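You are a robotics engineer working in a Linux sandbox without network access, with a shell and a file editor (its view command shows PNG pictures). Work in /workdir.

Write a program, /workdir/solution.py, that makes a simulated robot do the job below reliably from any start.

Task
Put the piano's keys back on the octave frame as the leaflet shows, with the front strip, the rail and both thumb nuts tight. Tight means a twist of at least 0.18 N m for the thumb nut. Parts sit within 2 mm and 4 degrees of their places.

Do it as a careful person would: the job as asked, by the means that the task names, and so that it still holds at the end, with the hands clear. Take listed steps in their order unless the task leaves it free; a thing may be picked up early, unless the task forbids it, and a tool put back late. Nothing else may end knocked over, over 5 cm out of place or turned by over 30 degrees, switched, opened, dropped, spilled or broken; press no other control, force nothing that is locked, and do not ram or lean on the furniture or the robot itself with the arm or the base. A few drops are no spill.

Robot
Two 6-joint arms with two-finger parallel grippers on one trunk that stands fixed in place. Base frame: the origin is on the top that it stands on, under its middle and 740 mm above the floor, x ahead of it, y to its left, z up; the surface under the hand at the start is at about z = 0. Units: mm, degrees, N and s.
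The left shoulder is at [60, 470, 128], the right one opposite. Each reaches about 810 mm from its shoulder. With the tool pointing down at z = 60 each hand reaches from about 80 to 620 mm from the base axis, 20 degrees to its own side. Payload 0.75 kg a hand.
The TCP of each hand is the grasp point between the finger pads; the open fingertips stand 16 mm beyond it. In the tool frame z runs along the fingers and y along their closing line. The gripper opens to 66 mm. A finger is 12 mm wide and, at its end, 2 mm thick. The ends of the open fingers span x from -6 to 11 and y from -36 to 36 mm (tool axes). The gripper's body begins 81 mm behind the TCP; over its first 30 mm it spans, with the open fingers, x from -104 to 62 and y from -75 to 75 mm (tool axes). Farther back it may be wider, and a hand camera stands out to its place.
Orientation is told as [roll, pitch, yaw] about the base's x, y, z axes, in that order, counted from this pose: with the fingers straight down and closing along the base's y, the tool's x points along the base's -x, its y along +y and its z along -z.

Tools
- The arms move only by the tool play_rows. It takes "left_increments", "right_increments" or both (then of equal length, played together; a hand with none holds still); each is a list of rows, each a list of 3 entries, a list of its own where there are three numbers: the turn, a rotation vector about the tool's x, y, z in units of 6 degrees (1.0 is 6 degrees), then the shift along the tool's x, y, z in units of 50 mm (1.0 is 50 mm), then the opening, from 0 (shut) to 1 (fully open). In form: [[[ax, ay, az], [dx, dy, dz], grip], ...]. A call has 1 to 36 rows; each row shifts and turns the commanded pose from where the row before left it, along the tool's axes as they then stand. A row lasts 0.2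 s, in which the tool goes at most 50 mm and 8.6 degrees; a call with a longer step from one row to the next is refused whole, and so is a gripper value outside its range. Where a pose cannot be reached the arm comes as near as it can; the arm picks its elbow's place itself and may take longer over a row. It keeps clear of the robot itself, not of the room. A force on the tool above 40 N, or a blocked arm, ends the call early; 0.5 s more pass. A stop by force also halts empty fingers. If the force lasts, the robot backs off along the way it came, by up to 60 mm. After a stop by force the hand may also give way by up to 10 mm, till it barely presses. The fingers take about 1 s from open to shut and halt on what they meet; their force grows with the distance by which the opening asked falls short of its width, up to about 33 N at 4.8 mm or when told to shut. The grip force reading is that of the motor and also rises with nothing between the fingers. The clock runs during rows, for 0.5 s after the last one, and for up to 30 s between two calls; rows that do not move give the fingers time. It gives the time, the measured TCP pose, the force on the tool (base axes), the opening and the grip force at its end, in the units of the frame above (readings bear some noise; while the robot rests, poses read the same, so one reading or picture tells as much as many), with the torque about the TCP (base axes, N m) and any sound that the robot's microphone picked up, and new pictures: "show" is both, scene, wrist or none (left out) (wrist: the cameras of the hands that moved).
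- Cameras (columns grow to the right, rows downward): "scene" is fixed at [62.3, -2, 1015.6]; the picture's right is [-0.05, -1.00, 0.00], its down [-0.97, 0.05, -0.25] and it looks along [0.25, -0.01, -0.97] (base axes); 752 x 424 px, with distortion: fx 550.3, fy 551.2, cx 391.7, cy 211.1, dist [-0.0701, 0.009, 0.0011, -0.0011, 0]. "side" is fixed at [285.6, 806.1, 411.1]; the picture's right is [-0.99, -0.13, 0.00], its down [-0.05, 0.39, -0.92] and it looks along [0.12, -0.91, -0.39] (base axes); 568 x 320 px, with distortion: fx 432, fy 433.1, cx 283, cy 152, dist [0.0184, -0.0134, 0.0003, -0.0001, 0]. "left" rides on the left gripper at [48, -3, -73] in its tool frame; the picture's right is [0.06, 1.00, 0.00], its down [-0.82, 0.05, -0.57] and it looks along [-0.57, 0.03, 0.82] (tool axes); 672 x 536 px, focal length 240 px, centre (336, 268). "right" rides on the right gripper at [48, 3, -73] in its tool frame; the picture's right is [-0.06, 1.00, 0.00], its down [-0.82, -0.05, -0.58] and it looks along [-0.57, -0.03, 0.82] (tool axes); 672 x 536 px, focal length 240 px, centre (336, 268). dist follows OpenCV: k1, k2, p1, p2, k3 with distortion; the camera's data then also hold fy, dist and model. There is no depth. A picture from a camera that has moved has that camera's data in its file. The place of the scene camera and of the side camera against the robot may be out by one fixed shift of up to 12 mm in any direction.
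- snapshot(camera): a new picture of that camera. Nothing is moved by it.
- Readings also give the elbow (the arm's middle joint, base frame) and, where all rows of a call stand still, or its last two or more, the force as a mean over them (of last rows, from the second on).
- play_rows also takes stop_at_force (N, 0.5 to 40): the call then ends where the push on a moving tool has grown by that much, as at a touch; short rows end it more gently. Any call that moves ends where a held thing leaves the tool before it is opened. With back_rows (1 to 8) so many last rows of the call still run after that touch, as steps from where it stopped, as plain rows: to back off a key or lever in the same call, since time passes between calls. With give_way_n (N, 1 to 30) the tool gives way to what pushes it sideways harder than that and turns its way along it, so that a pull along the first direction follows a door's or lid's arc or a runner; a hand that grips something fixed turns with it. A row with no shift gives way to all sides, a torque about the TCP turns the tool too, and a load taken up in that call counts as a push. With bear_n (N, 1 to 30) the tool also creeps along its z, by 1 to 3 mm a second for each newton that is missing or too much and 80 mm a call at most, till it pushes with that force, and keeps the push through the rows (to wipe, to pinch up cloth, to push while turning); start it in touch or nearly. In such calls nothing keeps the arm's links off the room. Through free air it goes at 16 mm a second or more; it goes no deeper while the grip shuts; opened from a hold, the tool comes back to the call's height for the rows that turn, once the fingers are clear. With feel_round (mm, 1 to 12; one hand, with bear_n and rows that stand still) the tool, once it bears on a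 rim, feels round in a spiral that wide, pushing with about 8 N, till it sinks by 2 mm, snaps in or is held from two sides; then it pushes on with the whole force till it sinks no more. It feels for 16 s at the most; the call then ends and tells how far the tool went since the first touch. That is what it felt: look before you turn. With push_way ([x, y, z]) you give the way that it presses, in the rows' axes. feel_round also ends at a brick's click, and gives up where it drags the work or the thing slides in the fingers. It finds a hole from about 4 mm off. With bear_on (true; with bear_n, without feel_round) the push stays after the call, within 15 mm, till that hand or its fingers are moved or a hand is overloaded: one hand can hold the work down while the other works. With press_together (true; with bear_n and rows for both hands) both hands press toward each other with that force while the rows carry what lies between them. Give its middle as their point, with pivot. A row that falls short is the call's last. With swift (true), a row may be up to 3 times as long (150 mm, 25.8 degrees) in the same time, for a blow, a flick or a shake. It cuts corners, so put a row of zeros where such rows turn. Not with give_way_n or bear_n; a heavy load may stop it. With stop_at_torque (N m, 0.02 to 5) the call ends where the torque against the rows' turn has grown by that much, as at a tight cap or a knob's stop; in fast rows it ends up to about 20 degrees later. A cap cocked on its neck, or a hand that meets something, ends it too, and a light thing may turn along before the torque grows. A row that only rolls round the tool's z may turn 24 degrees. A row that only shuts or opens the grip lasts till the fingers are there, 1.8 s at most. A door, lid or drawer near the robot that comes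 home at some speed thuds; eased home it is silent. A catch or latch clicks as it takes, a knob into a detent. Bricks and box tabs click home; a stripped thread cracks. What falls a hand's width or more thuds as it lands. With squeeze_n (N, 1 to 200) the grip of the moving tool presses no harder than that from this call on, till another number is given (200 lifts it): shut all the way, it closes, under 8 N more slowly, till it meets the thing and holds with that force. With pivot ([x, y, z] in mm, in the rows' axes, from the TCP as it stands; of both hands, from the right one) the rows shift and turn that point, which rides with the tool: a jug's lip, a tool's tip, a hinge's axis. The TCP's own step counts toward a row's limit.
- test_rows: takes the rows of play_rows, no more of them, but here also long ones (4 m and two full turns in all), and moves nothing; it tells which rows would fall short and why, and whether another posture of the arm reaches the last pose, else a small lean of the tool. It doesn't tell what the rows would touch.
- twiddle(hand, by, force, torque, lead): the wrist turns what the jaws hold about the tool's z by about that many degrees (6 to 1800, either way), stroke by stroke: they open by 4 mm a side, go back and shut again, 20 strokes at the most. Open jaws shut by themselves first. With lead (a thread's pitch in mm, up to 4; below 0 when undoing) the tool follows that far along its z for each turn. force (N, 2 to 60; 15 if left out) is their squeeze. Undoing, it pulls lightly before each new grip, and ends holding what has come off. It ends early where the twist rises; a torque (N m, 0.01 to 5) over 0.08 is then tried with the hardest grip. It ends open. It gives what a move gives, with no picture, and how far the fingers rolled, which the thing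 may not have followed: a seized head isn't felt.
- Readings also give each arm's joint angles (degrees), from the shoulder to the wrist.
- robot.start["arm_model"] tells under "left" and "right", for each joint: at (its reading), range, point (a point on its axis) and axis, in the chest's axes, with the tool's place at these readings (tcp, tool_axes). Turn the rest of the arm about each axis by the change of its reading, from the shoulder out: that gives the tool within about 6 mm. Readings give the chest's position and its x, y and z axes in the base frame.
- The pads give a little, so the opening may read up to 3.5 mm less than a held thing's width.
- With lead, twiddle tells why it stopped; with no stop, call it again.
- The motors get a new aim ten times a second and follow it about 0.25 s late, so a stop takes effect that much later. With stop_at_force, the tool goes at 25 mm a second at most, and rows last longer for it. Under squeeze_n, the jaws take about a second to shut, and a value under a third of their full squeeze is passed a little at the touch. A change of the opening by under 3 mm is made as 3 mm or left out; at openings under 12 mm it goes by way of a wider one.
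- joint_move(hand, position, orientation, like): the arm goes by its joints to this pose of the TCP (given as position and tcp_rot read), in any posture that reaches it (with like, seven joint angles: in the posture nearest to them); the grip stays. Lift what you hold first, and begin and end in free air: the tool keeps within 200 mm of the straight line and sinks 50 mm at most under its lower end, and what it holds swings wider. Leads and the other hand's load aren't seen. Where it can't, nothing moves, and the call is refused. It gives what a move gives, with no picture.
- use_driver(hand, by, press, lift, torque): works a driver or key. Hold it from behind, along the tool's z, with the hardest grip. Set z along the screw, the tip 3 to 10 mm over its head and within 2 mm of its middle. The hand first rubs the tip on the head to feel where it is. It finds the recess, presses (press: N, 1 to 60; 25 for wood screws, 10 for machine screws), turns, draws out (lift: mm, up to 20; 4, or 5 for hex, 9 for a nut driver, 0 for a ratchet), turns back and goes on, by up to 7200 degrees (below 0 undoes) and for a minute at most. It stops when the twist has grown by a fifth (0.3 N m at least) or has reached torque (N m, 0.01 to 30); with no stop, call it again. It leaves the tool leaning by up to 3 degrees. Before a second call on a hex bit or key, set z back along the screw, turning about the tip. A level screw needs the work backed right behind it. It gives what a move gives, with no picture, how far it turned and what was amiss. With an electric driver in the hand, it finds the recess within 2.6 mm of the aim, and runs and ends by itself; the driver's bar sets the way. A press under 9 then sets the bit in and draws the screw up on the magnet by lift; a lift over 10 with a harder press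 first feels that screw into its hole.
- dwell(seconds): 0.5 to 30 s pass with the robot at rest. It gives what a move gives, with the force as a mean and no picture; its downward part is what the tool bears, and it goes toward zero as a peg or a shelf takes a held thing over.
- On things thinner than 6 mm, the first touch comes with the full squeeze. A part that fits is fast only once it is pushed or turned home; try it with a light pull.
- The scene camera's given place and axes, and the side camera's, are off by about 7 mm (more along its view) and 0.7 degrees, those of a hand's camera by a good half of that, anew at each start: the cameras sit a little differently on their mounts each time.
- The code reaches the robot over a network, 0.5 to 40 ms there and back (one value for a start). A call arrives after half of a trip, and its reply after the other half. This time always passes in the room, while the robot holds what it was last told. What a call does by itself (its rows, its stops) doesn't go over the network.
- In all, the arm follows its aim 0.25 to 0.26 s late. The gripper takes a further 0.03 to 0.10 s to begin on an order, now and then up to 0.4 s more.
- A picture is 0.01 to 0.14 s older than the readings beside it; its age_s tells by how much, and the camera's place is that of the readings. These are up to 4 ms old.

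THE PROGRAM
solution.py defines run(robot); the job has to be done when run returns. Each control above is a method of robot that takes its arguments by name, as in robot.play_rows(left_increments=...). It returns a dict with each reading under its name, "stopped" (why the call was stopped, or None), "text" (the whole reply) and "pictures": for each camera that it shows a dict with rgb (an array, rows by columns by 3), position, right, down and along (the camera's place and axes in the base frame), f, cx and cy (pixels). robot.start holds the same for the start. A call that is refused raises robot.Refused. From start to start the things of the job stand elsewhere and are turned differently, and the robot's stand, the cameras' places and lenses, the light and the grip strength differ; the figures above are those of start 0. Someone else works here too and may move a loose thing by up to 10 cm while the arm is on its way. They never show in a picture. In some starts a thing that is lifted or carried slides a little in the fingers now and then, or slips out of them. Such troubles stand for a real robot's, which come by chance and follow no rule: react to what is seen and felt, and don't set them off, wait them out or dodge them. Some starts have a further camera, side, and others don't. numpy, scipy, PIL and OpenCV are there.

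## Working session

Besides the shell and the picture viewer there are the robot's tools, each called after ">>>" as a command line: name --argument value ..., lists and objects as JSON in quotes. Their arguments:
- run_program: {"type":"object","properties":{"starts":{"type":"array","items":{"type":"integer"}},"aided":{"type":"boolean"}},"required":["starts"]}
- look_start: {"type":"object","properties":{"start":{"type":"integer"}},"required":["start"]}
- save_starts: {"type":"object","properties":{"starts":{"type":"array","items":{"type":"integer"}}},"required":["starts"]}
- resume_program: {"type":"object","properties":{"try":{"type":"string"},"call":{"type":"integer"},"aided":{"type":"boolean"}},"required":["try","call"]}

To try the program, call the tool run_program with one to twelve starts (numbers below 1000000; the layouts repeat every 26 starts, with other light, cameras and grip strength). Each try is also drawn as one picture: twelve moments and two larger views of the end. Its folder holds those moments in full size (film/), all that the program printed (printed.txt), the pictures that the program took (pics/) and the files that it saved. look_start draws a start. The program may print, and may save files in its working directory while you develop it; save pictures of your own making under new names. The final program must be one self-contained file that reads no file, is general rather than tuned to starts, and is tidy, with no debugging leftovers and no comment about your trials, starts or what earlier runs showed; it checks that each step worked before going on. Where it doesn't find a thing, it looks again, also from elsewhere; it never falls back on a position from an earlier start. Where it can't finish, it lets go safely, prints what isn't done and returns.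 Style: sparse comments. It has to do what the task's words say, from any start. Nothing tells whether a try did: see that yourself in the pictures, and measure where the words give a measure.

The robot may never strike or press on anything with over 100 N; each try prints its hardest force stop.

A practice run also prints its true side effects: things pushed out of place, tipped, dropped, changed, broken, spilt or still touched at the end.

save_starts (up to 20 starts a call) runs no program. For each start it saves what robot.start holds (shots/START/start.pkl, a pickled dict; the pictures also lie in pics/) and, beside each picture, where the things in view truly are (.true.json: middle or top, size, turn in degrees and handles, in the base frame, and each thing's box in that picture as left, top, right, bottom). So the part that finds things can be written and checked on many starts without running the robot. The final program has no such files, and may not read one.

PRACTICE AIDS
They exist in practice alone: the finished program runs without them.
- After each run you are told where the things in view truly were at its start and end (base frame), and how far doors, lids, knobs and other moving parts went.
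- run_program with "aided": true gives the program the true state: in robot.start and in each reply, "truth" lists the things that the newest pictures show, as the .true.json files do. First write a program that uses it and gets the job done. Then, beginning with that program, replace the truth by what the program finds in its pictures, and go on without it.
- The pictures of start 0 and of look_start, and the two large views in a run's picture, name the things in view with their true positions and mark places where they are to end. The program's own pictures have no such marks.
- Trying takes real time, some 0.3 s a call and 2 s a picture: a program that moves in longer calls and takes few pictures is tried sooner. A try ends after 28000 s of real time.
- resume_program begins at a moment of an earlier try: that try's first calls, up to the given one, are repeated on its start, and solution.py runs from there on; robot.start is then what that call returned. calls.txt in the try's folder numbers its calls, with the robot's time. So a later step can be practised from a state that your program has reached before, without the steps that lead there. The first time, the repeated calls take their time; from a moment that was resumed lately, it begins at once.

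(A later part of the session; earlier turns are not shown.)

>>> run_program --starts '[601,603,605,607,609,611,613,615]' --aided true

```text
start 601: the program ran to its end; ended at 687 s after 392 calls; force stops 0; side effects: none; picture: runs/038_start601/film.png
truly, at the start (base frame, mm): octave frame middle [311.0, 25.0, 48.0], turned -91.0 degrees; red-dot key middle [334.0, 339.0, 22.0], turned -91.0 degrees; black piano key middle [326.0, -233.0, 28.0], turned -91.0 degrees; orange-dot key middle [326.0, -135.0, 22.0], turned -91.0 degrees; black piano key middle [325.0, -275.0, 28.0], turned -91.0 degrees; yellow-dot key middle [332.0, 239.0, 22.0], turned -91.0 degrees; green-dot key middle [325.0, -185.0, 22.0], turned -91.0 degrees; black piano key middle [324.0, -317.0, 28.0], turned -91.0 degrees; blue-dot key middle [335.0, 389.0, 22.0], turned -91.0 degrees; black piano key middle [445.0, -221.0, 28.0], turned -1.0 degrees; purple-dot key middle [332.0, 189.0, 22.0], turned -91.0 degrees; black piano key middle [487.0, -222.0, 28.0], turned -1.0 degrees; pink-dot key middle [333.0, 289.0, 22.0], turned -91.0 degrees; front strip middle [483.0, 287.0, 25.0], turned -91.0 degrees; key rail middle [479.0, 22.0, 19.0], turned -91.0 degrees; thumb nut middle [198.0, 339.0, 21.0], turned -131.0 degrees
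truly, at the end (base frame, mm): octave frame middle [312.0, 24.0, 48.0], turned -91.0 degrees; red-dot key middle [320.0, 94.0, 46.0], turned -91.0 degrees; black piano key middle [326.0, -234.0, 28.0], turned -91.0 degrees; orange-dot key middle [320.0, 71.0, 46.0], turned -91.0 degrees; black piano key middle [326.0, -276.0, 28.0], turned -91.0 degrees; yellow-dot key middle [332.0, 156.0, 23.0], turned -90.0 degrees; green-dot key middle [326.0, -186.0, 22.0], turned -91.0 degrees; black piano key middle [325.0, -318.0, 28.0], turned -91.0 degrees; blue-dot key middle [336.0, 389.0, 22.0], turned -91.0 degrees; black piano key middle [446.0, -222.0, 28.0], turned -1.0 degrees; purple-dot key middle [345.0, 177.0, 22.0], turned -89.0 degrees; black piano key middle [488.0, -223.0, 28.0], turned -1.0 degrees; pink-dot key middle [334.0, 289.0, 22.0], turned -91.0 degrees; front strip middle [484.0, 286.0, 25.0], turned -91.0 degrees; key rail middle [480.0, 21.0, 19.0], turned -91.0 degrees; thumb nut middle [199.0, 338.0, 21.0], turned -131.0 degrees
|C pL<28:D5>sEUpOds.|D p<101:it is not where it was>sEpd<118:D7>spd.|E pL<172:D7>sEUpMMMM<195:the fingers do not get round it>UpMMMM<209:the fingers do not get round it>UpMMMM<223:the fingers do not get round it>UpMMMM<237:the fingers do not get round it>UpMMMM<251:the fingers do not get round it>UpMMMM<265:the fingers do not get round it>UpMMMM<279:the fingers do not get round it>UpMMMM<293:the fingers do not get round it>UpMMMM<307:the fingers do not get round it>UpMMMM<321:the fingers do not get round it>UpMMMM<335:the fingers do not get round it>UpMMMM<349:the fingers do not get round it>UpMMMM<363:the fingers do not get round it>UpMMMM<377:the fingers do not get round it>UpMMMM<391:the fingers do not get round it><391:the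 fingers do not get round it>STOP calls 392 t 687 real 1447

start 603: the program ran to its end; ended at 2966 s after 1073 calls; force stops 1, the hardest at 53 N; side effects: none; picture: runs/038_start603/film.png
truly, at the start (base frame, mm): octave frame middle [299.0, -1.0, 48.0], turned -94.0 degrees; red-dot key middle [339.0, 312.0, 22.0], turned -94.0 degrees; black piano key middle [301.0, -260.0, 28.0], turned -94.0 degrees; orange-dot key middle [307.0, -162.0, 22.0], turned -94.0 degrees; black piano key middle [298.0, -302.0, 28.0], turned -94.0 degrees; yellow-dot key middle [332.0, 212.0, 22.0], turned -94.0 degrees; green-dot key middle [303.0, -212.0, 22.0], turned -94.0 degrees; black piano key middle [295.0, -344.0, 28.0], turned -94.0 degrees; blue-dot key middle [342.0, 362.0, 22.0], turned -94.0 degrees; black piano key middle [421.0, -254.0, 28.0], turned -4.0 degrees; purple-dot key middle [329.0, 162.0, 22.0], turned -94.0 degrees; black piano key middle [463.0, -257.0, 28.0], turned -4.0 degrees; pink-dot key middle [335.0, 262.0, 22.0], turned -94.0 degrees; front strip middle [485.0, 252.0, 25.0], turned -94.0 degrees; key rail middle [467.0, -13.0, 19.0], turned -94.0 degrees; thumb nut middle [213.0, 305.0, 21.0], turned -94.0 degrees
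truly, at the end (base frame, mm): octave frame middle [299.0, -1.0, 48.0], turned -94.0 degrees; red-dot key middle [313.0, 69.0, 46.0], turned -94.0 degrees; black piano key middle [337.0, 58.0, 52.0], turned -94.0 degrees; orange-dot key middle [311.0, 45.0, 46.0], turned -94.0 degrees; black piano key middle [330.0, -39.0, 52.0], turned -94.0 degrees; yellow-dot key middle [309.0, 22.0, 46.0], turned -94.0 degrees; green-dot key middle [308.0, -2.0, 46.0], turned -94.0 degrees; black piano key middle [329.0, -66.0, 52.0], turned -94.0 degrees; blue-dot key middle [306.0, -26.0, 46.0], turned -94.0 degrees; black piano key middle [336.0, 29.0, 52.0], turned -94.0 degrees; purple-dot key middle [304.0, -49.0, 46.0], turned -94.0 degrees; black piano key middle [333.0, -12.0, 52.0], turned -94.0 degrees; pink-dot key middle [302.0, -72.0, 46.0], turned -94.0 degrees; front strip middle [197.0, 6.0, 39.0], turned -94.0 degrees; key rail middle [384.0, -2.0, 69.0], turned -94.0 degrees; thumb nut middle [213.0, 305.0, 21.0], turned -94.0 degrees
|C pL<28:D6>sp<33:it is not where it was>sp<37:it is not where it was>ssssssp<58:the left arm s hand): the force on>sEUpOds.|D pL<141:D7>sssssEUpOds.|E .|F pL<276:D4>s.|G pL<328:D3>s.|A pL<383:D7>sEUpOds.|B pdpL<478:D6>s.|b pd<517:D7>spd.|b pL<572:D6>s.|b pL<611:D5>sEUpOdspLLc|b .|b pL<753:D3>s.|strip pL<817:D5>s.|rail pL<861:D10>sssssssssssssEssssssssssssssssp<957:it is not where it was>sssssssssssssEssssssssssssssssssssssss<1072:it is nowhere to be seen>STOP calls 1073 t 2966 real 5097

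start 605: the program ran to its end; ended at 2151 s after 923 calls; force stops 0; side effects: none; picture: runs/038_start605/film.png
truly, at the start (base frame, mm): octave frame middle [290.0, 23.0, 48.0], turned -93.0 degrees; red-dot key middle [327.0, 336.0, 22.0], turned -93.0 degrees; black piano key middle [293.0, -236.0, 28.0], turned -93.0 degrees; orange-dot key middle [298.0, -138.0, 22.0], turned -93.0 degrees; black piano key middle [291.0, -278.0, 28.0], turned -93.0 degrees; yellow-dot key middle [321.0, 236.0, 22.0], turned -93.0 degrees; green-dot key middle [295.0, -188.0, 22.0], turned -93.0 degrees; black piano key middle [288.0, -320.0, 28.0], turned -93.0 degrees; blue-dot key middle [330.0, 386.0, 22.0], turned -93.0 degrees; black piano key middle [413.0, -229.0, 28.0], turned -3.0 degrees; purple-dot key middle [318.0, 186.0, 22.0], turned -93.0 degrees; black piano key middle [455.0, -231.0, 28.0], turned -3.0 degrees; pink-dot key middle [324.0, 286.0, 22.0], turned -93.0 degrees; front strip middle [474.0, 277.0, 25.0], turned -93.0 degrees; key rail middle [458.0, 13.0, 19.0], turned -93.0 degrees; thumb nut middle [201.0, 329.0, 21.0], turned -93.0 degrees
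truly, at the end (base frame, mm): octave frame middle [290.0, 23.0, 48.0], turned -93.0 degrees; red-dot key middle [302.0, 93.0, 46.0], turned -93.0 degrees; black piano key middle [328.0, 82.0, 52.0], turned -94.0 degrees; orange-dot key middle [301.0, 70.0, 46.0], turned -93.0 degrees; black piano key middle [321.0, -15.0, 52.0], turned -93.0 degrees; yellow-dot key middle [300.0, 46.0, 46.0], turned -93.0 degrees; green-dot key middle [298.0, 23.0, 46.0], turned -93.0 degrees; black piano key middle [320.0, -41.0, 52.0], turned -93.0 degrees; blue-dot key middle [297.0, -1.0, 46.0], turned -93.0 degrees; black piano key middle [325.0, 53.0, 52.0], turned -93.0 degrees; purple-dot key middle [295.0, -24.0, 46.0], turned -93.0 degrees; black piano key middle [323.0, 12.0, 52.0], turned -93.0 degrees; pink-dot key middle [294.0, -48.0, 46.0], turned -93.0 degrees; front strip middle [473.0, 277.0, 25.0], turned -93.0 degrees; key rail middle [458.0, 13.0, 19.0], turned -93.0 degrees; thumb nut middle [201.0, 329.0, 21.0], turned -93.0 degrees
|C ssssspL<42:D11>sssss.|D ssssspd<106:D4>ssssspdsssss.|E sEsssspL<208:D3>sssss.|F ssssspL<276:D5>sssss.|G sssss.|A sssss.|B ssssssssssEssssEp<461:it is not where it was>s.|b ssspd<508:D7>spd.|b pd<571:D7>sp<576:it is not where it was>sp<580:it is not where it was>sEpdpL<611:the left arm st hand): the held th>sEUpOds.|b pL<704:D4>s.|b pL<757:D6>s.|b pL<798:D13>sEUp<813:it is not where it was>sEUp<827:it is not where it was>sEUp<841:it is not where it was>sEUp<855:it is not where it was>sEUp<870:the fingers missed it>sEpMLc calls 923 t 2151 real 3914

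start 607: the program ran to its end; ended at 2372 s after 977 calls; force stops 0; side effects: none; picture: runs/038_start607/film.png
truly, at the start (base frame, mm): octave frame middle [301.0, -18.0, 48.0], turned -93.0 degrees; red-dot key middle [332.0, 296.0, 22.0], turned -93.0 degrees; black piano key middle [308.0, -277.0, 28.0], turned -92.0 degrees; orange-dot key middle [312.0, -179.0, 22.0], turned -93.0 degrees; black piano key middle [306.0, -319.0, 28.0], turned -92.0 degrees; yellow-dot key middle [328.0, 196.0, 22.0], turned -93.0 degrees; green-dot key middle [309.0, -229.0, 22.0], turned -93.0 degrees; black piano key middle [305.0, -361.0, 28.0], turned -92.0 degrees; blue-dot key middle [334.0, 346.0, 22.0], turned -93.0 degrees; black piano key middle [428.0, -268.0, 28.0], turned -2.0 degrees; purple-dot key middle [326.0, 146.0, 22.0], turned -93.0 degrees; black piano key middle [470.0, -270.0, 28.0], turned -2.0 degrees; pink-dot key middle [330.0, 246.0, 22.0], turned -93.0 degrees; front strip middle [480.0, 239.0, 25.0], turned -93.0 degrees; key rail middle [468.0, -26.0, 19.0], turned -93.0 degrees; thumb nut middle [207.0, 286.0, 21.0], turned -93.0 degrees
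truly, at the end (base frame, mm): octave frame middle [306.0, -12.0, 48.0], turned -89.0 degrees; red-dot key middle [312.0, 59.0, 46.0], turned -89.0 degrees; black piano key middle [339.0, 50.0, 52.0], turned -89.0 degrees; orange-dot key middle [313.0, 36.0, 46.0], turned -89.0 degrees; black piano key middle [341.0, -46.0, 52.0], turned -89.0 degrees; yellow-dot key middle [314.0, 12.0, 46.0], turned -89.0 degrees; green-dot key middle [314.0, -11.0, 46.0], turned -89.0 degrees; black piano key middle [340.0, -73.0, 52.0], turned -89.0 degrees; blue-dot key middle [314.0, -35.0, 46.0], turned -89.0 degrees; black piano key middle [339.0, 22.0, 52.0], turned -89.0 degrees; purple-dot key middle [315.0, -58.0, 46.0], turned -89.0 degrees; black piano key middle [340.0, -19.0, 52.0], turned -89.0 degrees; pink-dot key middle [315.0, -82.0, 46.0], turned -89.0 degrees; front strip middle [203.0, -13.0, 39.0], turned -89.0 degrees; key rail middle [372.0, -11.0, 64.0], turned -89.0 degrees; thumb nut middle [207.0, 286.0, 21.0], turned -93.0 degrees
|C pL<28:D3>s.|D pL<70:D15>sE.|E pL<124:D3>s.|F pLLc|G .|A pdpL<270:D3>sEUpOds.|B pd<352:D9>sEUpOds.|b pdpL<451:D7>sE.|b pL<497:D3>s.|b pL<552:D4>s.|b .|b pL<626:D16>sEUp<642:the fingers missed it>sEUpOdsUpOds.|strip pL<751:D3>s.|rail pL<791:D10>ssssssssEpL<835:the held part is not as expected>d<836:the right arm ht hand): the held t>sssssssssssssssEp<895:it is not where it was>sssssssssssssssE. calls 977 t 2372 real 4443

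start 609: the program ran to its end; ended at 1734 s after 845 calls; force stops 0; side effects: none; picture: runs/038_start609/film.png
truly, at the start (base frame, mm): octave frame middle [288.0, -24.0, 48.0], turned -89.0 degrees; red-dot key middle [301.0, 291.0, 22.0], turned -89.0 degrees; black piano key middle [312.0, -282.0, 28.0], turned -89.0 degrees; orange-dot key middle [309.0, -184.0, 22.0], turned -89.0 degrees; black piano key middle [312.0, -324.0, 28.0], turned -89.0 degrees; yellow-dot key middle [302.0, 191.0, 22.0], turned -89.0 degrees; green-dot key middle [310.0, -234.0, 22.0], turned -89.0 degrees; black piano key middle [313.0, -366.0, 28.0], turned -89.0 degrees; blue-dot key middle [300.0, 341.0, 22.0], turned -89.0 degrees; black piano key middle [430.0, -266.0, 28.0], turned 1.0 degrees; purple-dot key middle [303.0, 141.0, 22.0], turned -89.0 degrees; black piano key middle [472.0, -265.0, 28.0], turned 1.0 degrees; pink-dot key middle [302.0, 241.0, 22.0], turned -89.0 degrees; front strip middle [452.0, 243.0, 25.0], turned -89.0 degrees; key rail middle [456.0, -22.0, 19.0], turned -89.0 degrees; thumb nut middle [176.0, 274.0, 21.0], turned -89.0 degrees
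truly, at the end (base frame, mm): octave frame middle [288.0, -24.0, 48.0], turned -89.0 degrees; red-dot key middle [295.0, 46.0, 46.0], turned -89.0 degrees; black piano key middle [321.0, 37.0, 52.0], turned -89.0 degrees; orange-dot key middle [296.0, 23.0, 46.0], turned -89.0 degrees; black piano key middle [322.0, -59.0, 52.0], turned -89.0 degrees; yellow-dot key middle [295.0, -1.0, 46.0], turned -89.0 degrees; green-dot key middle [296.0, -24.0, 46.0], turned -89.0 degrees; black piano key middle [323.0, -86.0, 52.0], turned -89.0 degrees; blue-dot key middle [297.0, -47.0, 46.0], turned -89.0 degrees; black piano key middle [322.0, 9.0, 52.0], turned -89.0 degrees; purple-dot key middle [297.0, -71.0, 46.0], turned -89.0 degrees; black piano key middle [322.0, -33.0, 52.0], turned -89.0 degrees; pink-dot key middle [298.0, -95.0, 46.0], turned -89.0 degrees; front strip middle [185.0, -26.0, 39.0], turned -89.0 degrees; key rail middle [456.0, -22.0, 19.0], turned -89.0 degrees; thumb nut middle [176.0, 274.0, 21.0], turned -89.0 degrees
|C pL<28:D4>s.|D p<65:it is not where it was>sEpL<82:D15>sE.|E pL<130:D4>sEUpOds.|F .|G pL<236:D13>sEUpMP!sEUpOds.|A pd<332:D5>spd.|B pd<392:D4>sEUpOds.|b pL<471:D6>s.|b .|b pL<561:D16>sEUpOdsUpMP!sEUpOds.|b pL<696:D6>s.|b pL<735:D7>sEUpOds.|strip pL<814:D3>s. calls 845 t 1734 real 3292

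start 611: the program ran to its end; ended at 2041 s after 765 calls; force stops 0; side effects: none; picture: runs/038_start611/film.png
truly, at the start (base frame, mm): octave frame middle [266.0, 24.0, 48.0], turned -96.0 degrees; red-dot key middle [316.0, 336.0, 22.0], turned -96.0 degrees; black piano key middle [259.0, -235.0, 28.0], turned -96.0 degrees; orange-dot key middle [268.0, -137.0, 22.0], turned -96.0 degrees; black piano key middle [255.0, -276.0, 28.0], turned -96.0 degrees; yellow-dot key middle [306.0, 236.0, 22.0], turned -96.0 degrees; green-dot key middle [263.0, -187.0, 22.0], turned -96.0 degrees; black piano key middle [251.0, -318.0, 28.0], turned -96.0 degrees; blue-dot key middle [321.0, 385.0, 22.0], turned -96.0 degrees; black piano key middle [379.0, -233.0, 28.0], turned -6.0 degrees; purple-dot key middle [301.0, 186.0, 22.0], turned -96.0 degrees; black piano key middle [421.0, -237.0, 28.0], turned -6.0 degrees; pink-dot key middle [311.0, 286.0, 22.0], turned -96.0 degrees; front strip middle [460.0, 271.0, 25.0], turned -96.0 degrees; key rail middle [433.0, 7.0, 19.0], turned -96.0 degrees; thumb nut middle [190.0, 333.0, 21.0], turned -96.0 degrees
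truly, at the end (base frame, mm): octave frame middle [261.0, 26.0, 48.0], turned -95.0 degrees; red-dot key middle [276.0, 95.0, 46.0], turned -95.0 degrees; black piano key middle [301.0, 83.0, 52.0], turned -95.0 degrees; orange-dot key middle [274.0, 72.0, 46.0], turned -96.0 degrees; black piano key middle [294.0, 14.0, 52.0], turned -95.0 degrees; yellow-dot key middle [271.0, 48.0, 46.0], turned -95.0 degrees; green-dot key middle [269.0, 25.0, 46.0], turned -95.0 degrees; black piano key middle [251.0, -318.0, 28.0], turned -96.0 degrees; blue-dot key middle [266.0, 2.0, 46.0], turned -96.0 degrees; black piano key middle [222.0, -73.0, 62.0], turned 14.0 degrees; purple-dot key middle [264.0, -22.0, 46.0], turned -95.0 degrees; black piano key middle [297.0, 56.0, 52.0], turned -96.0 degrees; pink-dot key middle [262.0, -45.0, 46.0], turned -96.0 degrees; front strip middle [460.0, 271.0, 25.0], turned -96.0 degrees; key rail middle [433.0, 7.0, 19.0], turned -96.0 degrees; thumb nut middle [190.0, 333.0, 21.0], turned -96.0 degrees
|C pL<28:D11>s.|D pdp<80:it is not where it was>p<82:it is not where it was>pL<91:D3>s.|E .|F pL<160:D4>s.|G pL<202:D7>sEUpO<231:the right arm t hand): the held th>dsUp<247:it is not where it was>sEUp<258:the left arm c]>Up<265:the fingers missed it>sEssssUpOdssssss.|A ssssspL<389:D14>sEssss.|B ssssssEpL<472:D6>s.|b pd<518:D3>spd.|b pd<573:D12>sssssEpdsssssE.|b ssssEsEpL<688:D7>sEssssEpLLc calls 765 t 2040 real 3550

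start 613: the program ran to its end; ended at 873 s after 429 calls; force stops 1, the hardest at 40 N; side effects: none; picture: runs/038_start613/film.png
truly, at the start (base frame, mm): octave frame middle [300.0, 20.0, 48.0], turned -89.0 degrees; red-dot key middle [312.0, 336.0, 22.0], turned -89.0 degrees; black piano key middle [324.0, -237.0, 28.0], turned -89.0 degrees; orange-dot key middle [321.0, -139.0, 22.0], turned -89.0 degrees; black piano key middle [324.0, -279.0, 28.0], turned -89.0 degrees; yellow-dot key middle [314.0, 236.0, 22.0], turned -89.0 degrees; green-dot key middle [322.0, -189.0, 22.0], turned -89.0 degrees; black piano key middle [325.0, -321.0, 28.0], turned -89.0 degrees; blue-dot key middle [311.0, 386.0, 22.0], turned -89.0 degrees; black piano key middle [442.0, -221.0, 28.0], turned 1.0 degrees; purple-dot key middle [315.0, 186.0, 22.0], turned -89.0 degrees; black piano key middle [484.0, -220.0, 28.0], turned 1.0 degrees; pink-dot key middle [313.0, 286.0, 22.0], turned -89.0 degrees; front strip middle [463.0, 288.0, 25.0], turned -89.0 degrees; key rail middle [468.0, 24.0, 19.0], turned -89.0 degrees; thumb nut middle [177.0, 324.0, 21.0], turned 68.0 degrees
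truly, at the end (base frame, mm): octave frame middle [301.0, 17.0, 48.0], turned -89.0 degrees; red-dot key middle [307.0, 88.0, 46.0], turned -89.0 degrees; black piano key middle [324.0, -238.0, 28.0], turned -89.0 degrees; orange-dot key middle [308.0, 64.0, 46.0], turned -89.0 degrees; black piano key middle [325.0, -280.0, 28.0], turned -89.0 degrees; yellow-dot key middle [304.0, 145.0, 23.0], turned -90.0 degrees; green-dot key middle [323.0, -190.0, 22.0], turned -89.0 degrees; black piano key middle [326.0, -322.0, 28.0], turned -89.0 degrees; blue-dot key middle [312.0, 384.0, 22.0], turned -89.0 degrees; black piano key middle [443.0, -222.0, 28.0], turned 1.0 degrees; purple-dot key middle [330.0, 166.0, 22.0], turned -178.0 degrees; black piano key middle [485.0, -221.0, 28.0], turned 1.0 degrees; pink-dot key middle [312.0, 299.0, 22.0], turned -79.0 degrees; front strip middle [464.0, 287.0, 25.0], turned -89.0 degrees; key rail middle [469.0, 22.0, 19.0], turned -89.0 degrees; thumb nut middle [178.0, 323.0, 21.0], turned 68.0 degrees
|C pL<28:D9>spMP!sssspMMP!sssss.|D ssssspd<122:D6>ssssspdsssss.|E sEUp<210:D7>sEUp<226:the fingers missed it>sEUpMM<246:the left arm s hand): the force on>UpMMMM<260:the fingers do not get round it>UpMMMM<274:the fingers do not get round it>UpMMMM<288:the fingers do not get round it>UpMMMM<302:the fingers do not get round it>UpMMMM<316:the fingers do not get round it>UpMMMM<330:the fingers do not get round it>UpMMMM<344:the fingers do not get round it>UpMMMM<358:the fingers do not get round it>UpMMMM<372:the fingers do not get round it>UpMMMM<386:the fingers do not get round it>UpMMMM<400:the fingers do not get round it>UpMMMM<414:the fingers do not get round it>UpMMMM<428:the fingers do not get round it><428:the fingers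 do not get round it>STOP calls 429 t 873 real 1677

start 615: the program ran to its end; ended at 1543 s after 841 calls; force stops 0; side effects: none; picture: runs/038_start615/film.png
truly, at the start (base frame, mm): octave frame middle [287.0, -19.0, 48.0], turned -89.0 degrees; red-dot key middle [300.0, 296.0, 22.0], turned -89.0 degrees; black piano key middle [311.0, -277.0, 28.0], turned -89.0 degrees; orange-dot key middle [308.0, -179.0, 22.0], turned -89.0 degrees; black piano key middle [311.0, -319.0, 28.0], turned -89.0 degrees; yellow-dot key middle [302.0, 196.0, 22.0], turned -89.0 degrees; green-dot key middle [309.0, -229.0, 22.0], turned -89.0 degrees; black piano key middle [312.0, -361.0, 28.0], turned -89.0 degrees; blue-dot key middle [300.0, 346.0, 22.0], turned -89.0 degrees; black piano key middle [429.0, -261.0, 28.0], turned 1.0 degrees; purple-dot key middle [303.0, 146.0, 22.0], turned -89.0 degrees; black piano key middle [471.0, -260.0, 28.0], turned 1.0 degrees; pink-dot key middle [301.0, 246.0, 22.0], turned -89.0 degrees; front strip middle [468.0, 247.0, 25.0], turned 92.0 degrees; key rail middle [455.0, -16.0, 19.0], turned -89.0 degrees; thumb nut middle [176.0, 279.0, 21.0], turned -89.0 degrees
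truly, at the end (base frame, mm): octave frame middle [285.0, -17.0, 48.0], turned -88.0 degrees; red-dot key middle [291.0, 54.0, 46.0], turned -88.0 degrees; black piano key middle [317.0, 45.0, 52.0], turned -88.0 degrees; orange-dot key middle [292.0, 30.0, 46.0], turned -88.0 degrees; black piano key middle [320.0, -51.0, 52.0], turned -88.0 degrees; yellow-dot key middle [292.0, 7.0, 46.0], turned -88.0 degrees; green-dot key middle [293.0, -16.0, 46.0], turned -88.0 degrees; black piano key middle [321.0, -78.0, 52.0], turned -88.0 degrees; blue-dot key middle [294.0, -41.0, 46.0], turned -88.0 degrees; black piano key middle [318.0, 17.0, 52.0], turned -88.0 degrees; purple-dot key middle [295.0, -63.0, 46.0], turned -88.0 degrees; black piano key middle [319.0, -24.0, 52.0], turned -88.0 degrees; pink-dot key middle [295.0, -87.0, 46.0], turned -88.0 degrees; front strip middle [182.0, -21.0, 39.0], turned 92.0 degrees; key rail middle [351.0, -14.0, 64.0], turned -88.0 degrees; thumb nut middle [176.0, 279.0, 21.0], turned -89.0 degrees
|C .|D pL<58:D14>sEsssEssssEp<102:it is not where it was>ssssE.|E .|F pL<188:D3>s.|G pL<232:D3>s.|A pdpL<293:D6>spMP!s.|B pd<362:D6>sEUpOds.|b pL<444:D5>s.|b pL<483:D5>s.|b pL<528:D5>s.|b pL<571:D5>spLLc|b pL<634:D5>s.|strip pL<676:D7>s.|rail pL<718:D5>s.|nut pL<758:D4>spLds|nut pd<801:D13>sEpLds calls 841 t 1543 real 2858
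```

```bash
cd /workdir && ls && wc -l src/*.py final.py && cat build.sh && cat src/a_geometry.py src/b_arm.py
```

```text
__pycache__
build.sh
dev
ex.py
final.py
kin.py
piano.py
pics
runs
shots
solution.py
src
start0
tmp
   265 src/a_geometry.py
   197 src/b_arm.py
   194 src/c_view.py
   175 src/d_scene.py
   275 src/e_search.py
   157 src/f_plan.py
   466 src/g_job.py
  1718 final.py
  3447 total
#!/bin/sh
cd /workdir; cat src/[a-z]_*.py > piano.py
python - <<'P'
import re
s=open('/workdir/piano.py').read()
s=s.replace("    def note(self, *a):\n        pass\n\n","")
s=re.sub(r"(?m)^ *(self|scene)\.note\(.*\n","",s)
open('/workdir/final.py','w').write(s)
P
"""Puts a piano octave back together with two arms and their hand cameras.

A model of the frame and the parts is fitted to the edges in each picture. That
gives the parts' poses and the arms' true joint angles, and steers each part onto
its pins. Units: mm and degrees.
"""
import contextlib
import copy
import itertools

import cv2
import numpy as np
from scipy.linalg import block_diag
from scipy.optimize import linear_sum_assignment
from scipy.spatial.transform import Rotation


class Trouble(Exception):
    """A step did not work out."""


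class Lost(Trouble):
    """A thing is not to be found, so trying again is of no use."""


# ---------------------------------------------------------------- poses

def pose(p=(0, 0, 0), rotation=np.eye(3)):
    T = np.eye(4)
    T[:3, :3], T[:3, 3] = rotation, p
    return T


def shift(x=0.0, y=0.0, z=0.0):
    return pose((x, y, z))


def rotvec(v):
    return Rotation.from_rotvec(v, degrees=True).as_matrix()


def turn(x=0.0, y=0.0, z=0.0):
    return pose(rotation=rotvec((x, y, z)))


def angles(rotation):
    return Rotation.from_matrix(rotation[:3, :3]).as_rotvec(degrees=True)


def heading(T):
    return np.degrees(np.arctan2(T[1, 0], T[0, 0]))


def roll_of(T):
    return np.degrees(np.arctan2(T[2, 1], T[2, 2]))


def quarter_roll(T):
    return round(roll_of(T) / 90) * 90


def apply(T, points):
    return np.asarray(points, float) @ T[:3, :3].T + T[:3, 3]


def nudged(T, twist, centre):
    """T shifted, and turned about centre, along the base axes."""
    return pose(centre + twist[:3], rotvec(twist[3:])) @ pose(-centre) @ T


inv, norm = np.linalg.inv, np.linalg.norm
DOWN = turn(y=180)


# ---------------------------------------------------------------- the things

# Colour, and how much its hue and its lightness vary.
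PAINTS = {
    'mat': (49, 86, 56, 0.11, 0.45), 'table': (107, 142, 176, 0.1, 0.3), 'finger': (55, 55, 58, 0.07, 0.5),
    'plate': (67, 67, 70, 0.08, 0.45), 'plate side': (28, 27, 26, 0.1, 0.3), 'felt': (140, 36, 38, 0.2, 0.45),
    'wood': (236, 210, 163, 0.06, 0.2), 'wood side': (120, 98, 55, 0.1, 0.3),
    'white': (240, 238, 228, 0.05, 0.16), 'white side': (150, 148, 142, 0.06, 0.3),
    'black': (52, 52, 57, 0.1, 0.42), 'black front': (95, 90, 65, 0.2, 0.5), 'gloss': (95, 90, 65, 0.2, 0.5),
    'brass': (140, 104, 8, 0.25, 0.35), 'brass side': (65, 60, 5, 0.2, 0.35),
    'brown': (150, 100, 72, 0.16, 0.4), 'brown side': (80, 42, 12, 0.1, 0.3),
    'rail': (74, 73, 77, 0.08, 0.4), 'rail side': (40, 38, 38, 0.1, 0.5), 'bore': (20, 20, 20, 0.1, 0.4),
    'steel': (180, 182, 178, 0.05, 0.3), 'pin': (150, 145, 135, 0.1, 0.5), 'hole': (45, 35, 20, 0.1, 0.4),
    'C': (200, 70, 70, 0.1, 0.2), 'D': (230, 145, 95, 0.1, 0.2), 'E': (222, 195, 75, 0.1, 0.2),
    'F': (90, 162, 95, 0.1, 0.2), 'G': (75, 112, 190, 0.1, 0.2), 'A': (125, 85, 172, 0.1, 0.2),
    'B': (215, 155, 185, 0.1, 0.2), 'room': (128, 128, 128, 0.3, 1)}
PAINT = {name: i for i, name in enumerate(PAINTS)}
COLOURS = np.log(np.array(list(PAINTS.values()))[:, :3] + 25.0)
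VARIETY = np.array(list(PAINTS.values()))[:, 3:]


def pairs(*groups):
    """A table of two paints that marks each group's first paint together with its others."""
    table = np.zeros((len(PAINTS), len(PAINTS)), bool)
    for first, *others in groups:
        table[PAINT[first], [PAINT[name] for name in others]] = True
    return table | table.T


DISTINCT = ~np.eye(len(PAINTS), dtype=bool) & ~pairs(
    ('wood side', 'wood', 'white side'), ('mat', 'plate side', 'rail side', 'brass side'), ('felt', 'rail side'),
    ('pin', *PAINTS), ('gloss', *set(PAINTS) - {'black'}))
# Gloss and shade can turn the contrast of these edges either way.
EITHER_WAY = pairs(('rail', 'rail side', 'bore', 'plate', 'wood', 'wood side', 'black'), ('rail side', 'plate'),
                   ('black', 'gloss', 'black front'), ('room', *PAINTS))
# Edges between dark paints are often lost, so they say less about a match.
TELLING = np.where(np.maximum.outer(COLOURS.max(1), COLOURS.max(1)) > np.log(160), 1, 0.3)
TELLING[pairs(('plate', 'plate side', 'rail side'), ('rail', 'plate side', 'rail side'))] = 0.1
PLATE, WOOD, WHITE = ('plate', 'plate side'), ('wood', 'wood side'), ('white', 'white side')


class Shape:
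    """Boxes (x0, x1, y0, y1, z0, z1) and upright cylinders (x, y, r, z0, z1),
    each followed by the paints of its top and its sides."""

    def __init__(self, boxes, cylinders=()):
        self.boxes = np.sort(np.reshape([b[:6] for b in boxes], (-1, 3, 2)), axis=2)
        self.cylinders = np.reshape([c[:5] for c in cylinders], (-1, 5))
        self.paints = np.array([[PAINT[p] for p in s[-2:]] for s in (*boxes, *cylinders)])
        solids = [self.box_edges(box) for box in self.boxes] + [self.rims(*c) for c in self.cylinders]
        self.solids = [edges[:, :3] for edges in solids]
        self.points, self.ways, lengths = np.split(np.vstack(solids), [3, 6], axis=1)
        # Points with low lots are used first, so short edges get more than their share.
        self.lots = np.arange(len(lengths)) * 0.618034 % 1 * np.where(lengths[:, 0] < 30, 0.45, 1)
        self.low, self.high = self.points.min(0), self.points.max(0)
        self.centre = (self.low + self.high) / 2

    @staticmethod
    def box_edges(box):
        """Rows of point, direction and length of its edge."""
        rows = []
        for axis, length in enumerate(np.ptp(box, axis=1)):
            lines = list(box)
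            lines[axis] = np.linspace(*box[axis], 2 * int(length / 1.2) + 3)[1::2]
            points = np.moveaxis(np.stack(np.meshgrid(*lines, indexing='ij'), -1), axis, 2).reshape(-1, 3)
            rows.append(np.c_[points, np.tile([*np.eye(3)[axis], length], (len(points), 1))])
        return np.vstack(rows)

    @staticmethod
    def rims(x, y, r, *levels):
        a = np.tile(np.linspace(0, 2 * np.pi, int(5 * r) + 2, endpoint=False), 2)
        return np.c_[x + r * np.cos(a), y + r * np.sin(a), np.repeat(levels, len(a) // 2),
                     -np.sin(a), np.cos(a), 0 * a, 6.3 * r + 0 * a]

    def cast(self, T, eye, rays):
        """Depth and paint of what each ray meets, with the shape at pose T."""
        depth, paint = np.full(len(rays), np.inf), np.zeros(len(rays), int)
        eye, rays = apply(inv(T), eye), rays @ T[:3, :3]
        rays = np.where(abs(rays) < 1e-9, 1e-9, rays)
        a, b = (self.low - 0.2 - eye) / rays, (self.high + 0.2 - eye) / rays
        near = np.minimum(a, b).max(1) < np.maximum(a, b).min(1)
        if not near.any():
            return depth, paint
        d = rays[near].T
        a, b = ((self.boxes[..., k] - eye)[..., None] / d for k in (0, 1))
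        enter, leave = np.minimum(a, b), np.maximum(a, b).min(1)
        x, y, r, z0, z1 = (self.cylinders - [*eye[:2], 0, eye[2], eye[2]]).T[..., None]
        slope, middle = d[0] ** 2 + d[1] ** 2, d[0] * x + d[1] * y
        half = np.sqrt(np.maximum(middle ** 2 - slope * (x * x + y * y - r * r), 0))
        wall = np.vstack([enter[:, :2].max(1), (middle - half) / slope])
        lid = np.vstack([enter[:, 2], np.minimum(z0 / d[2], z1 / d[2])])
        leave = np.vstack([leave, np.minimum((middle + half) / slope, np.maximum(z0 / d[2], z1 / d[2]))])
        hit = np.maximum(wall, lid)
        hit[(hit >= leave) | (hit < 0)] = np.inf
        first = hit.argmin(0), np.arange(d.shape[1])
        depth[near] = hit[first]
        walls = np.vstack([enter[:, :2].argmax(1), np.full(half.shape, 3)])
        face = np.where(wall[first] > lid[first], walls[first], 2)
        steep = np.r_[abs(T[2, :3]), norm(T[2, :2])] < 0.6
        paint[near] = self.paints[first[0], steep[face].astype(int)]
        return depth, paint

    def distance(self, points):
        """From the nearest of these points."""
        p = points[:, None]
        x, y, r, z0, z1 = self.cylinders.T
        to_boxes = np.maximum(self.boxes[..., 0] - p, p - self.boxes[..., 1])
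        to_cylinders = np.dstack([np.hypot(p[..., 0] - x, p[..., 1] - y) - r,
                                  np.maximum(z0 - p[..., 2], p[..., 2] - z1)])
        return min(norm(d.clip(0), axis=2).min(initial=np.inf) for d in (to_boxes, to_cylinders))


# Frame coordinates: x to the back, y to the left, z from the table.
MAT_TOP, PLATE_TOP, FELT_TOP, BACK_PIN_TOP, FRONT_PIN_TOP = 12.0, 25.7, 36.2, 63.7, 46.5
BLOCK_TOP, POST_TOP, RAIL_TOP, STUD_TOP = 47.9, 57.0, 70.5, 82.5
BACK_PINS_X, STUD_X, STUD_Y, SLOT_X = 93.1, 66.3, 104.0, -102.8
NOTES = 'C', 'C#', 'D', 'D#', 'E', 'F', 'F#', 'G', 'G#', 'A', 'A#', 'B'
PIN_Y = dict(zip(NOTES, [75.2 - 14.1 * i for i in range(5)] + [5 - 13.41 * i for i in range(7)]))
WHITES = 'CDEFGAB'
HEAD_Y = {note: (3 - i) * 23.5 - PIN_Y[note] for i, note in enumerate(WHITES)}
DOT_X = -168.6


def frame_shape():
    boxes = [(-113.1, 113.9, -117.7, 117.7, MAT_TOP, PLATE_TOP, *PLATE)]
    cylinders = [(BACK_PINS_X, y, 2.4, FELT_TOP, BACK_PIN_TOP - 2, 'pin', 'pin') for y in PIN_Y.values()]
    for x in (-71.45, -16.5, 93.3):
        boxes += [(x - 10.9, x + 10.9, -85.7, 85.7, PLATE_TOP, 34.2, *WOOD),
                  (x - 8.75, x + 8.75, -84.7, 84.7, 34.2, FELT_TOP, 'felt', 'felt')]
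    for s in (-1, 1):
        boxes += [(x0, x1, s * y0, s * y1, PLATE_TOP, BLOCK_TOP, *PLATE) for x0, x1, y0, y1 in
                  ((-112.4, -88.3, 106.6, 115.7), (-112.4, -110, 96.4, 106.6), (-95.6, -88.3, 96.4, 106.6))]
        cylinders += [(STUD_X, s * STUD_Y, 8.5, PLATE_TOP, POST_TOP, *PLATE),
                      (STUD_X, s * STUD_Y, 3, POST_TOP, STUD_TOP, 'steel', 'steel')]
    return Shape(boxes, cylinders)


def white_shape(note):
    """Like every key, with its origin under the hole for the back pin."""
    y, w = HEAD_Y[note], 6.6 if note in 'CDE' else 6.3
    return Shape([(-184.7, -134.5, y - 11.3, y + 11.3, 0, 18.2, *WOOD),
                  (-134.5, 15, -w, w, 0, 18.2, *WOOD),
                  (-185.7, -184.7, y - 11.3, y + 11.3, 0, 18.2, *WHITE),
                  (-186.2, -134.5, y - 11.3, y + 11.3, 18.2, 19.8, *WHITE),
                  (-134.5, -44.9, -w, w, 18.2, 19.8, *WHITE)],
                 [(0, 0, 2.25, 18, 18.22, 'hole', 'hole'), (DOT_X, y, 8.3, 19.6, 19.82, note, note)])


SHAPES = {note: white_shape(note) for note in WHITES}
SHAPES.update(
    frame=frame_shape(),
    black=Shape([(-132.8, 15, -6.3, 6.3, 0, 18.2, *WOOD),
                 (-132.8, -47.1, -6.6, 6.6, 18.2, 18.3, 'gloss', 'gloss'),
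                 (-132.8, -127.6, -5.5, 5.5, 18.3, 18.4, 'black front', 'black front'),
                 (-127.6, -47.1, -4.45, 4.45, 18.3, 31.2, 'black', 'gloss')],
                [(0, 0, 2.25, 18, 18.22, 'hole', 'hole')]),
    strip=Shape([(-105.8, 105.8, -6, 6, 0, 25.8, 'brown', 'brown side')]),
    rail=Shape([(-116, 116, -14, 14, 2, 14.1, 'rail', 'rail side'), (-85, 85, -13.6, 13.6, 0, 2, 'felt', 'felt')],
               [(x, 0, 3.8, 13.9, 14.12, 'bore', 'bore') for x in (-STUD_Y, STUD_Y)]),
    nut=Shape([], [(0, 0, 7.5, 0, 6.6, 'brass', 'brass side'), (0, 0, 13.8, 6.6, 17, 'brass', 'brass side'),
                   (0, 0, 12.5, 17, 18, 'brass', 'brass'), (0, 0, 3.2, 17.8, 18.02, 'hole', 'hole')]))
PINS = Shape([(x - 2, x + 2, -78, 78, FELT_TOP, top, 'steel', 'steel')
              for x, top in ((-71.4, FRONT_PIN_TOP), (-16.4, FRONT_PIN_TOP), (BACK_PINS_X, BACK_PIN_TOP))])


class Part:
    def __init__(self, kind, place):
        self.kind = kind
        self.place = place      # its pose in the base, or in its carrier
        self.carrier = None     # an arm or the frame
        self.home = None        # where it last lay flat
        self.misfits = np.zeros(len(WHITES))    # how unlike each white key it has looked

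    @property
    def shape(self):
        return SHAPES[self.kind]

    @property
    def pose(self):
        return self.place if self.carrier is None else self.carrier.pose @ self.place

    @property
    def centre(self):
        return apply(self.pose, self.shape.centre)

    def attach(self, carrier):
        T = self.pose
        self.carrier = carrier
        self.place = T if carrier is None else inv(carrier.pose) @ T


# ---------------------------------------------------------------- the arms

FINGER_TIP, FULL_GAP = 16.0, 66.0
TIP = np.array([5, 0, FINGER_TIP])
JOINTS = [0, 1, 3, 4, 5, 6]
EASY_POSTURE = 40, 10, 80, 0, 90, 40
JOINT_MARGIN = np.array([4, 3, 3, 4, 3, 3])
STRAIGHTEST_ELBOW = 18
DEAD_BAND = 0.25, 0.55, 0.4, 0.15, 0.15, 0.2


def camera_pose(picture):
    axes = np.array([picture['right'], picture['down'], picture['along']]).T
    return pose(picture['position'], Rotation.from_matrix(axes).as_matrix())


class Arm:
    """One arm. Poses are true ones: those of the joint readings plus their offsets."""

    def __init__(self, robot, side):
        self.robot, self.side = robot, side
        self.sign = 1 if side == 'left' else -1
        start = robot.start
        model = start['arm_model'][side]
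        self.chest = pose(start['chest position'], np.array(start['chest axes']).T)
        self.axes, self.pivots, self.zero, self.limits = (
            np.array(model[key], float)[JOINTS] for key in ('axis', 'point', 'at', 'range'))
        self.limits[2, 0] = STRAIGHTEST_ELBOW
        self.axes /= norm(self.axes, axis=1, keepdims=True)
        self.home = pose(model['tcp'], Rotation.from_matrix(np.array(model['tool_axes']).T).as_matrix())
        self.offset = np.zeros(6)
        self.read(start)
        self.command = self.q.copy()
        self.opening = 1.0
        self.barred = []    # postures that the robot would not take
        self.read_mount = inv(self.forward(self.q)[0]) @ camera_pose(start['pictures'][side])
        self.mount = self.read_mount
        self.tints = []     # the colour cast of its camera, as seen in each picture
        self.last_seen = self.pose
        # Each joint stops short of its aim by a sag, and by a dead band against its way.
        self.lag = np.c_[np.zeros(6), DEAD_BAND]
        self.lag_doubt = np.tile(np.diag([0.1, 0.03]), (6, 1, 1))

    def forward(self, q):
        """The tool's pose, and its shift and turn for a degree of each joint."""
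        T, axes, pivots = self.chest, [], []
        for axis, pivot, R in zip(self.axes, self.pivots, rotvec(self.axes * (q - self.zero)[:, None])):
            axes.append(T[:3, :3] @ axis)
            pivots.append(apply(T, pivot))
            T = T @ pose(pivot - R @ pivot, R)
        T = T @ self.home
        return T, np.c_[np.radians(np.cross(axes, T[:3, 3] - pivots)), axes].T

    def inverse(self, goal, q):
        q = np.array(q, float)
        for _ in range(40):
            T, J = self.forward(q)
            step = np.linalg.solve(J, np.r_[goal[:3, 3] - T[:3, 3], angles(goal @ inv(T))])
            size = abs(step).max()
            q += step * min(1, 15 / max(size, 1e-9))
            if size < 1e-3:
                return q
        return None

    def read(self, reply):
        R = Rotation.from_euler('xyz', reply[self.side + '_tcp_rot'], degrees=True).as_matrix()
        q = np.array(reply[self.side + '_joint angles'])[JOINTS]
        fine = self.inverse(pose(reply[self.side + '_position'], R) @ DOWN, q)
        self.q = q if fine is None else fine
        self.gap = reply[self.side + '_finger_gap']
        self.landed = reply[self.side + '_force'][2] > 18

    @property
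    def pose(self):
        return self.forward(self.q + self.offset)[0]

    @property
    def strain(self):
        """How far the command lies beyond the tool."""
        return (self.forward(self.command)[0] - self.forward(self.q)[0])[:3, 3]

    def reach(self, goal, margins=1):
        """The joint readings that put the tool at this pose, or None."""
        q = self.inverse(goal, EASY_POSTURE)
        if q is None:
            return None
        q = (q - self.offset + 180) % 360 - 180
        room = np.minimum(q - self.limits[:, 0], self.limits[:, 1] - q)
        # Close to the arm's own foot the hand fits only with its narrow side to it.
        foot_room = norm(goal[:2, 3] - self.pivots[0, :2]) - 140 - 48 * abs(np.sin(np.radians(q[5])))
        barred = margins > 1.5 and any(abs(q - other).max() < 12 for other in self.barred)
        return q if (room > JOINT_MARGIN * margins).all() and foot_room > 2 * margins and not barred else None

    def drawn_in(self, T):
        """The pose, shifted toward the middle of the arm's range till the arm reaches it."""
        inward = np.r_[self.pivots[0, :2] - T[:2, 3], 0]
        inward *= np.sign(norm(inward) - 300) / norm(inward)
        tries = (pose(inward * distance) @ T for distance in range(0, 80, 4))
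        return next((U for U in tries if self.reach(U) is not None), T)

    def move(self, *goals, step=30, **how):
        """Takes the tool along straight lines through these poses, and eases into the last."""
        path = [self.q]
        for goal in goals:
            first, last = path[-1], self.reach(goal)
            if last is None:
                raise Trouble(f'the {self.side} arm cannot reach {goal[:3, 3].round()}')
            start = self.forward(first + self.offset)[0][:3, 3]
            count = int(max(norm(goal[:3, 3] - start) / step, norm(last - first) / 10)) + 1
            shares = np.arange(1, count + 1) / count
            if goal is goals[-1]:
                shares = np.r_[0, shares][:-1]
                shares = np.r_[shares[1:], 1 - (1 - shares[-1]) * np.array([0.6, 0.3, 0.1, 0])]
            for t in shares:
                q = first + t * (last - first) + self.offset
                T = pose(start + t * (goal[:3, 3] - start), self.forward(q)[0][:3, :3])
                straight = self.inverse(T, q)
                path.append((q if straight is None else straight) - self.offset)
        return self.follow(path[1:], **how)

    def follow(self, path, touching=False, **how):
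        """Aims beyond each posture of the path by the joints' lag, and learns that lag."""
        start, way, aims = self.q, np.zeros(6), []
        for before, q in zip([start] + path, path):
            way = np.clip(way + (q - before) / 0.05, -1, 1)
            aims.append(q + self.lag[:, 0] + self.lag[:, 1] * way)
        try:
            reply = self.play(aims + aims[-1:], **how)
        except Trouble as trouble:
            self.barred += path[-1:] * ('out of reach' in str(trouble))
            raise
        self.lag_doubt += np.diag([1e-3 + (norm(self.q - start) / 60) ** 2, 1e-4])
        if not touching and not self.landed:
            beyond = self.command - self.q - self.lag[:, 0]
            way = np.where((abs(way) < 1) & (abs(beyond) > self.lag[:, 1]), np.sign(beyond), way)
            h = np.c_[np.ones(6), way]
            surprise = self.command - self.q - (h * self.lag).sum(1)
            spread = np.einsum('jab,jb->ja', self.lag_doubt, h)
            gain = spread / ((h * spread).sum(1, keepdims=True) + 0.006) * (abs(way[:, None]) == 1)
            self.lag += gain * surprise[:, None]
            self.lag[:, 1] = self.lag[:, 1].clip(0.03, 1.2)
            self.lag_doubt -= gain[:, :, None] * spread[:, None]
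        return reply

    def play(self, aims, gap=None, **how):
        self.opening = self.opening if gap is None else gap / FULL_GAP
        rows, T = [], self.forward(self.command)[0]
        for aim in aims:
            goal = self.forward(aim)[0]
            parts = int(max(norm(angles(inv(T) @ goal)) / 8.4, norm(goal[:3, 3] - T[:3, 3]) / 48)) + 1
            for left in range(parts, 0, -1):
                step = inv(T) @ goal
                turning, shifting = angles(step) / left, step[:3, 3] / left
                rows.append([(turning / 6).tolist(), (shifting / 50).tolist(), self.opening])
                T = T @ pose(shifting, rotvec(turning))
        reply = self.send(rows, **how)
        self.command = aims[-1]
        return reply

    def send(self, rows, **how):
        for i in range(0, len(rows), 36):
            try:
                reply = self.robot.play_rows(**{self.side + '_increments': rows[i:i + 36]}, **how)
            except self.robot.Refused as refusal:
                raise Trouble(f'a move was refused: {refusal}')
            self.read(reply)
            if reply['stopped'] or 'out of reach' in reply['text']:
                self.command = self.q.copy()
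                raise Trouble(f'the {self.side} arm stopped: {reply["stopped"] or "out of reach"}')
        return reply

    def roll(self, angle, step=22, **how):
        """Turns the tool about its z by the last joint alone. Returns why it stopped early, if it did."""
        count = int(abs(angle) / step) + 1
        aim = self.command - [0, 0, 0, 0, 0, self.sign * angle]
        try:
            self.send([[[0, 0, float(angle / count / 6)], [0, 0, 0], self.opening]] * count, **how)
        except Trouble as trouble:
            self.play([np.r_[aim[:5], self.q[5]]])
            return str(trouble)
        self.command = aim
        return ''

    def steer(self, point, aside, yaw, drop=0.0):
        """A small step down. The wrist alone, whose joints stick least, adds a shift of the
        point and a turn about it."""
        tool, J = self.forward(self.q + self.offset)
        moves = J[:3] + np.radians(np.cross(J[3:].T, point - tool[:3, 3])).T
        step = np.linalg.solve(J, [0, 0, -drop, 0, 0, 0])
        step[3:] += np.linalg.solve(np.vstack([moves[:2], J[5]])[:, 3:], [*aside[:2], yaw])
        count = int(abs(drop) / 4) + 1
        self.play([self.command + step * (i + 1) / count for i in range(count)])

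    def set_fingers(self, gap, **how):
        self.play([self.command] * 2, gap=gap, **how)
```

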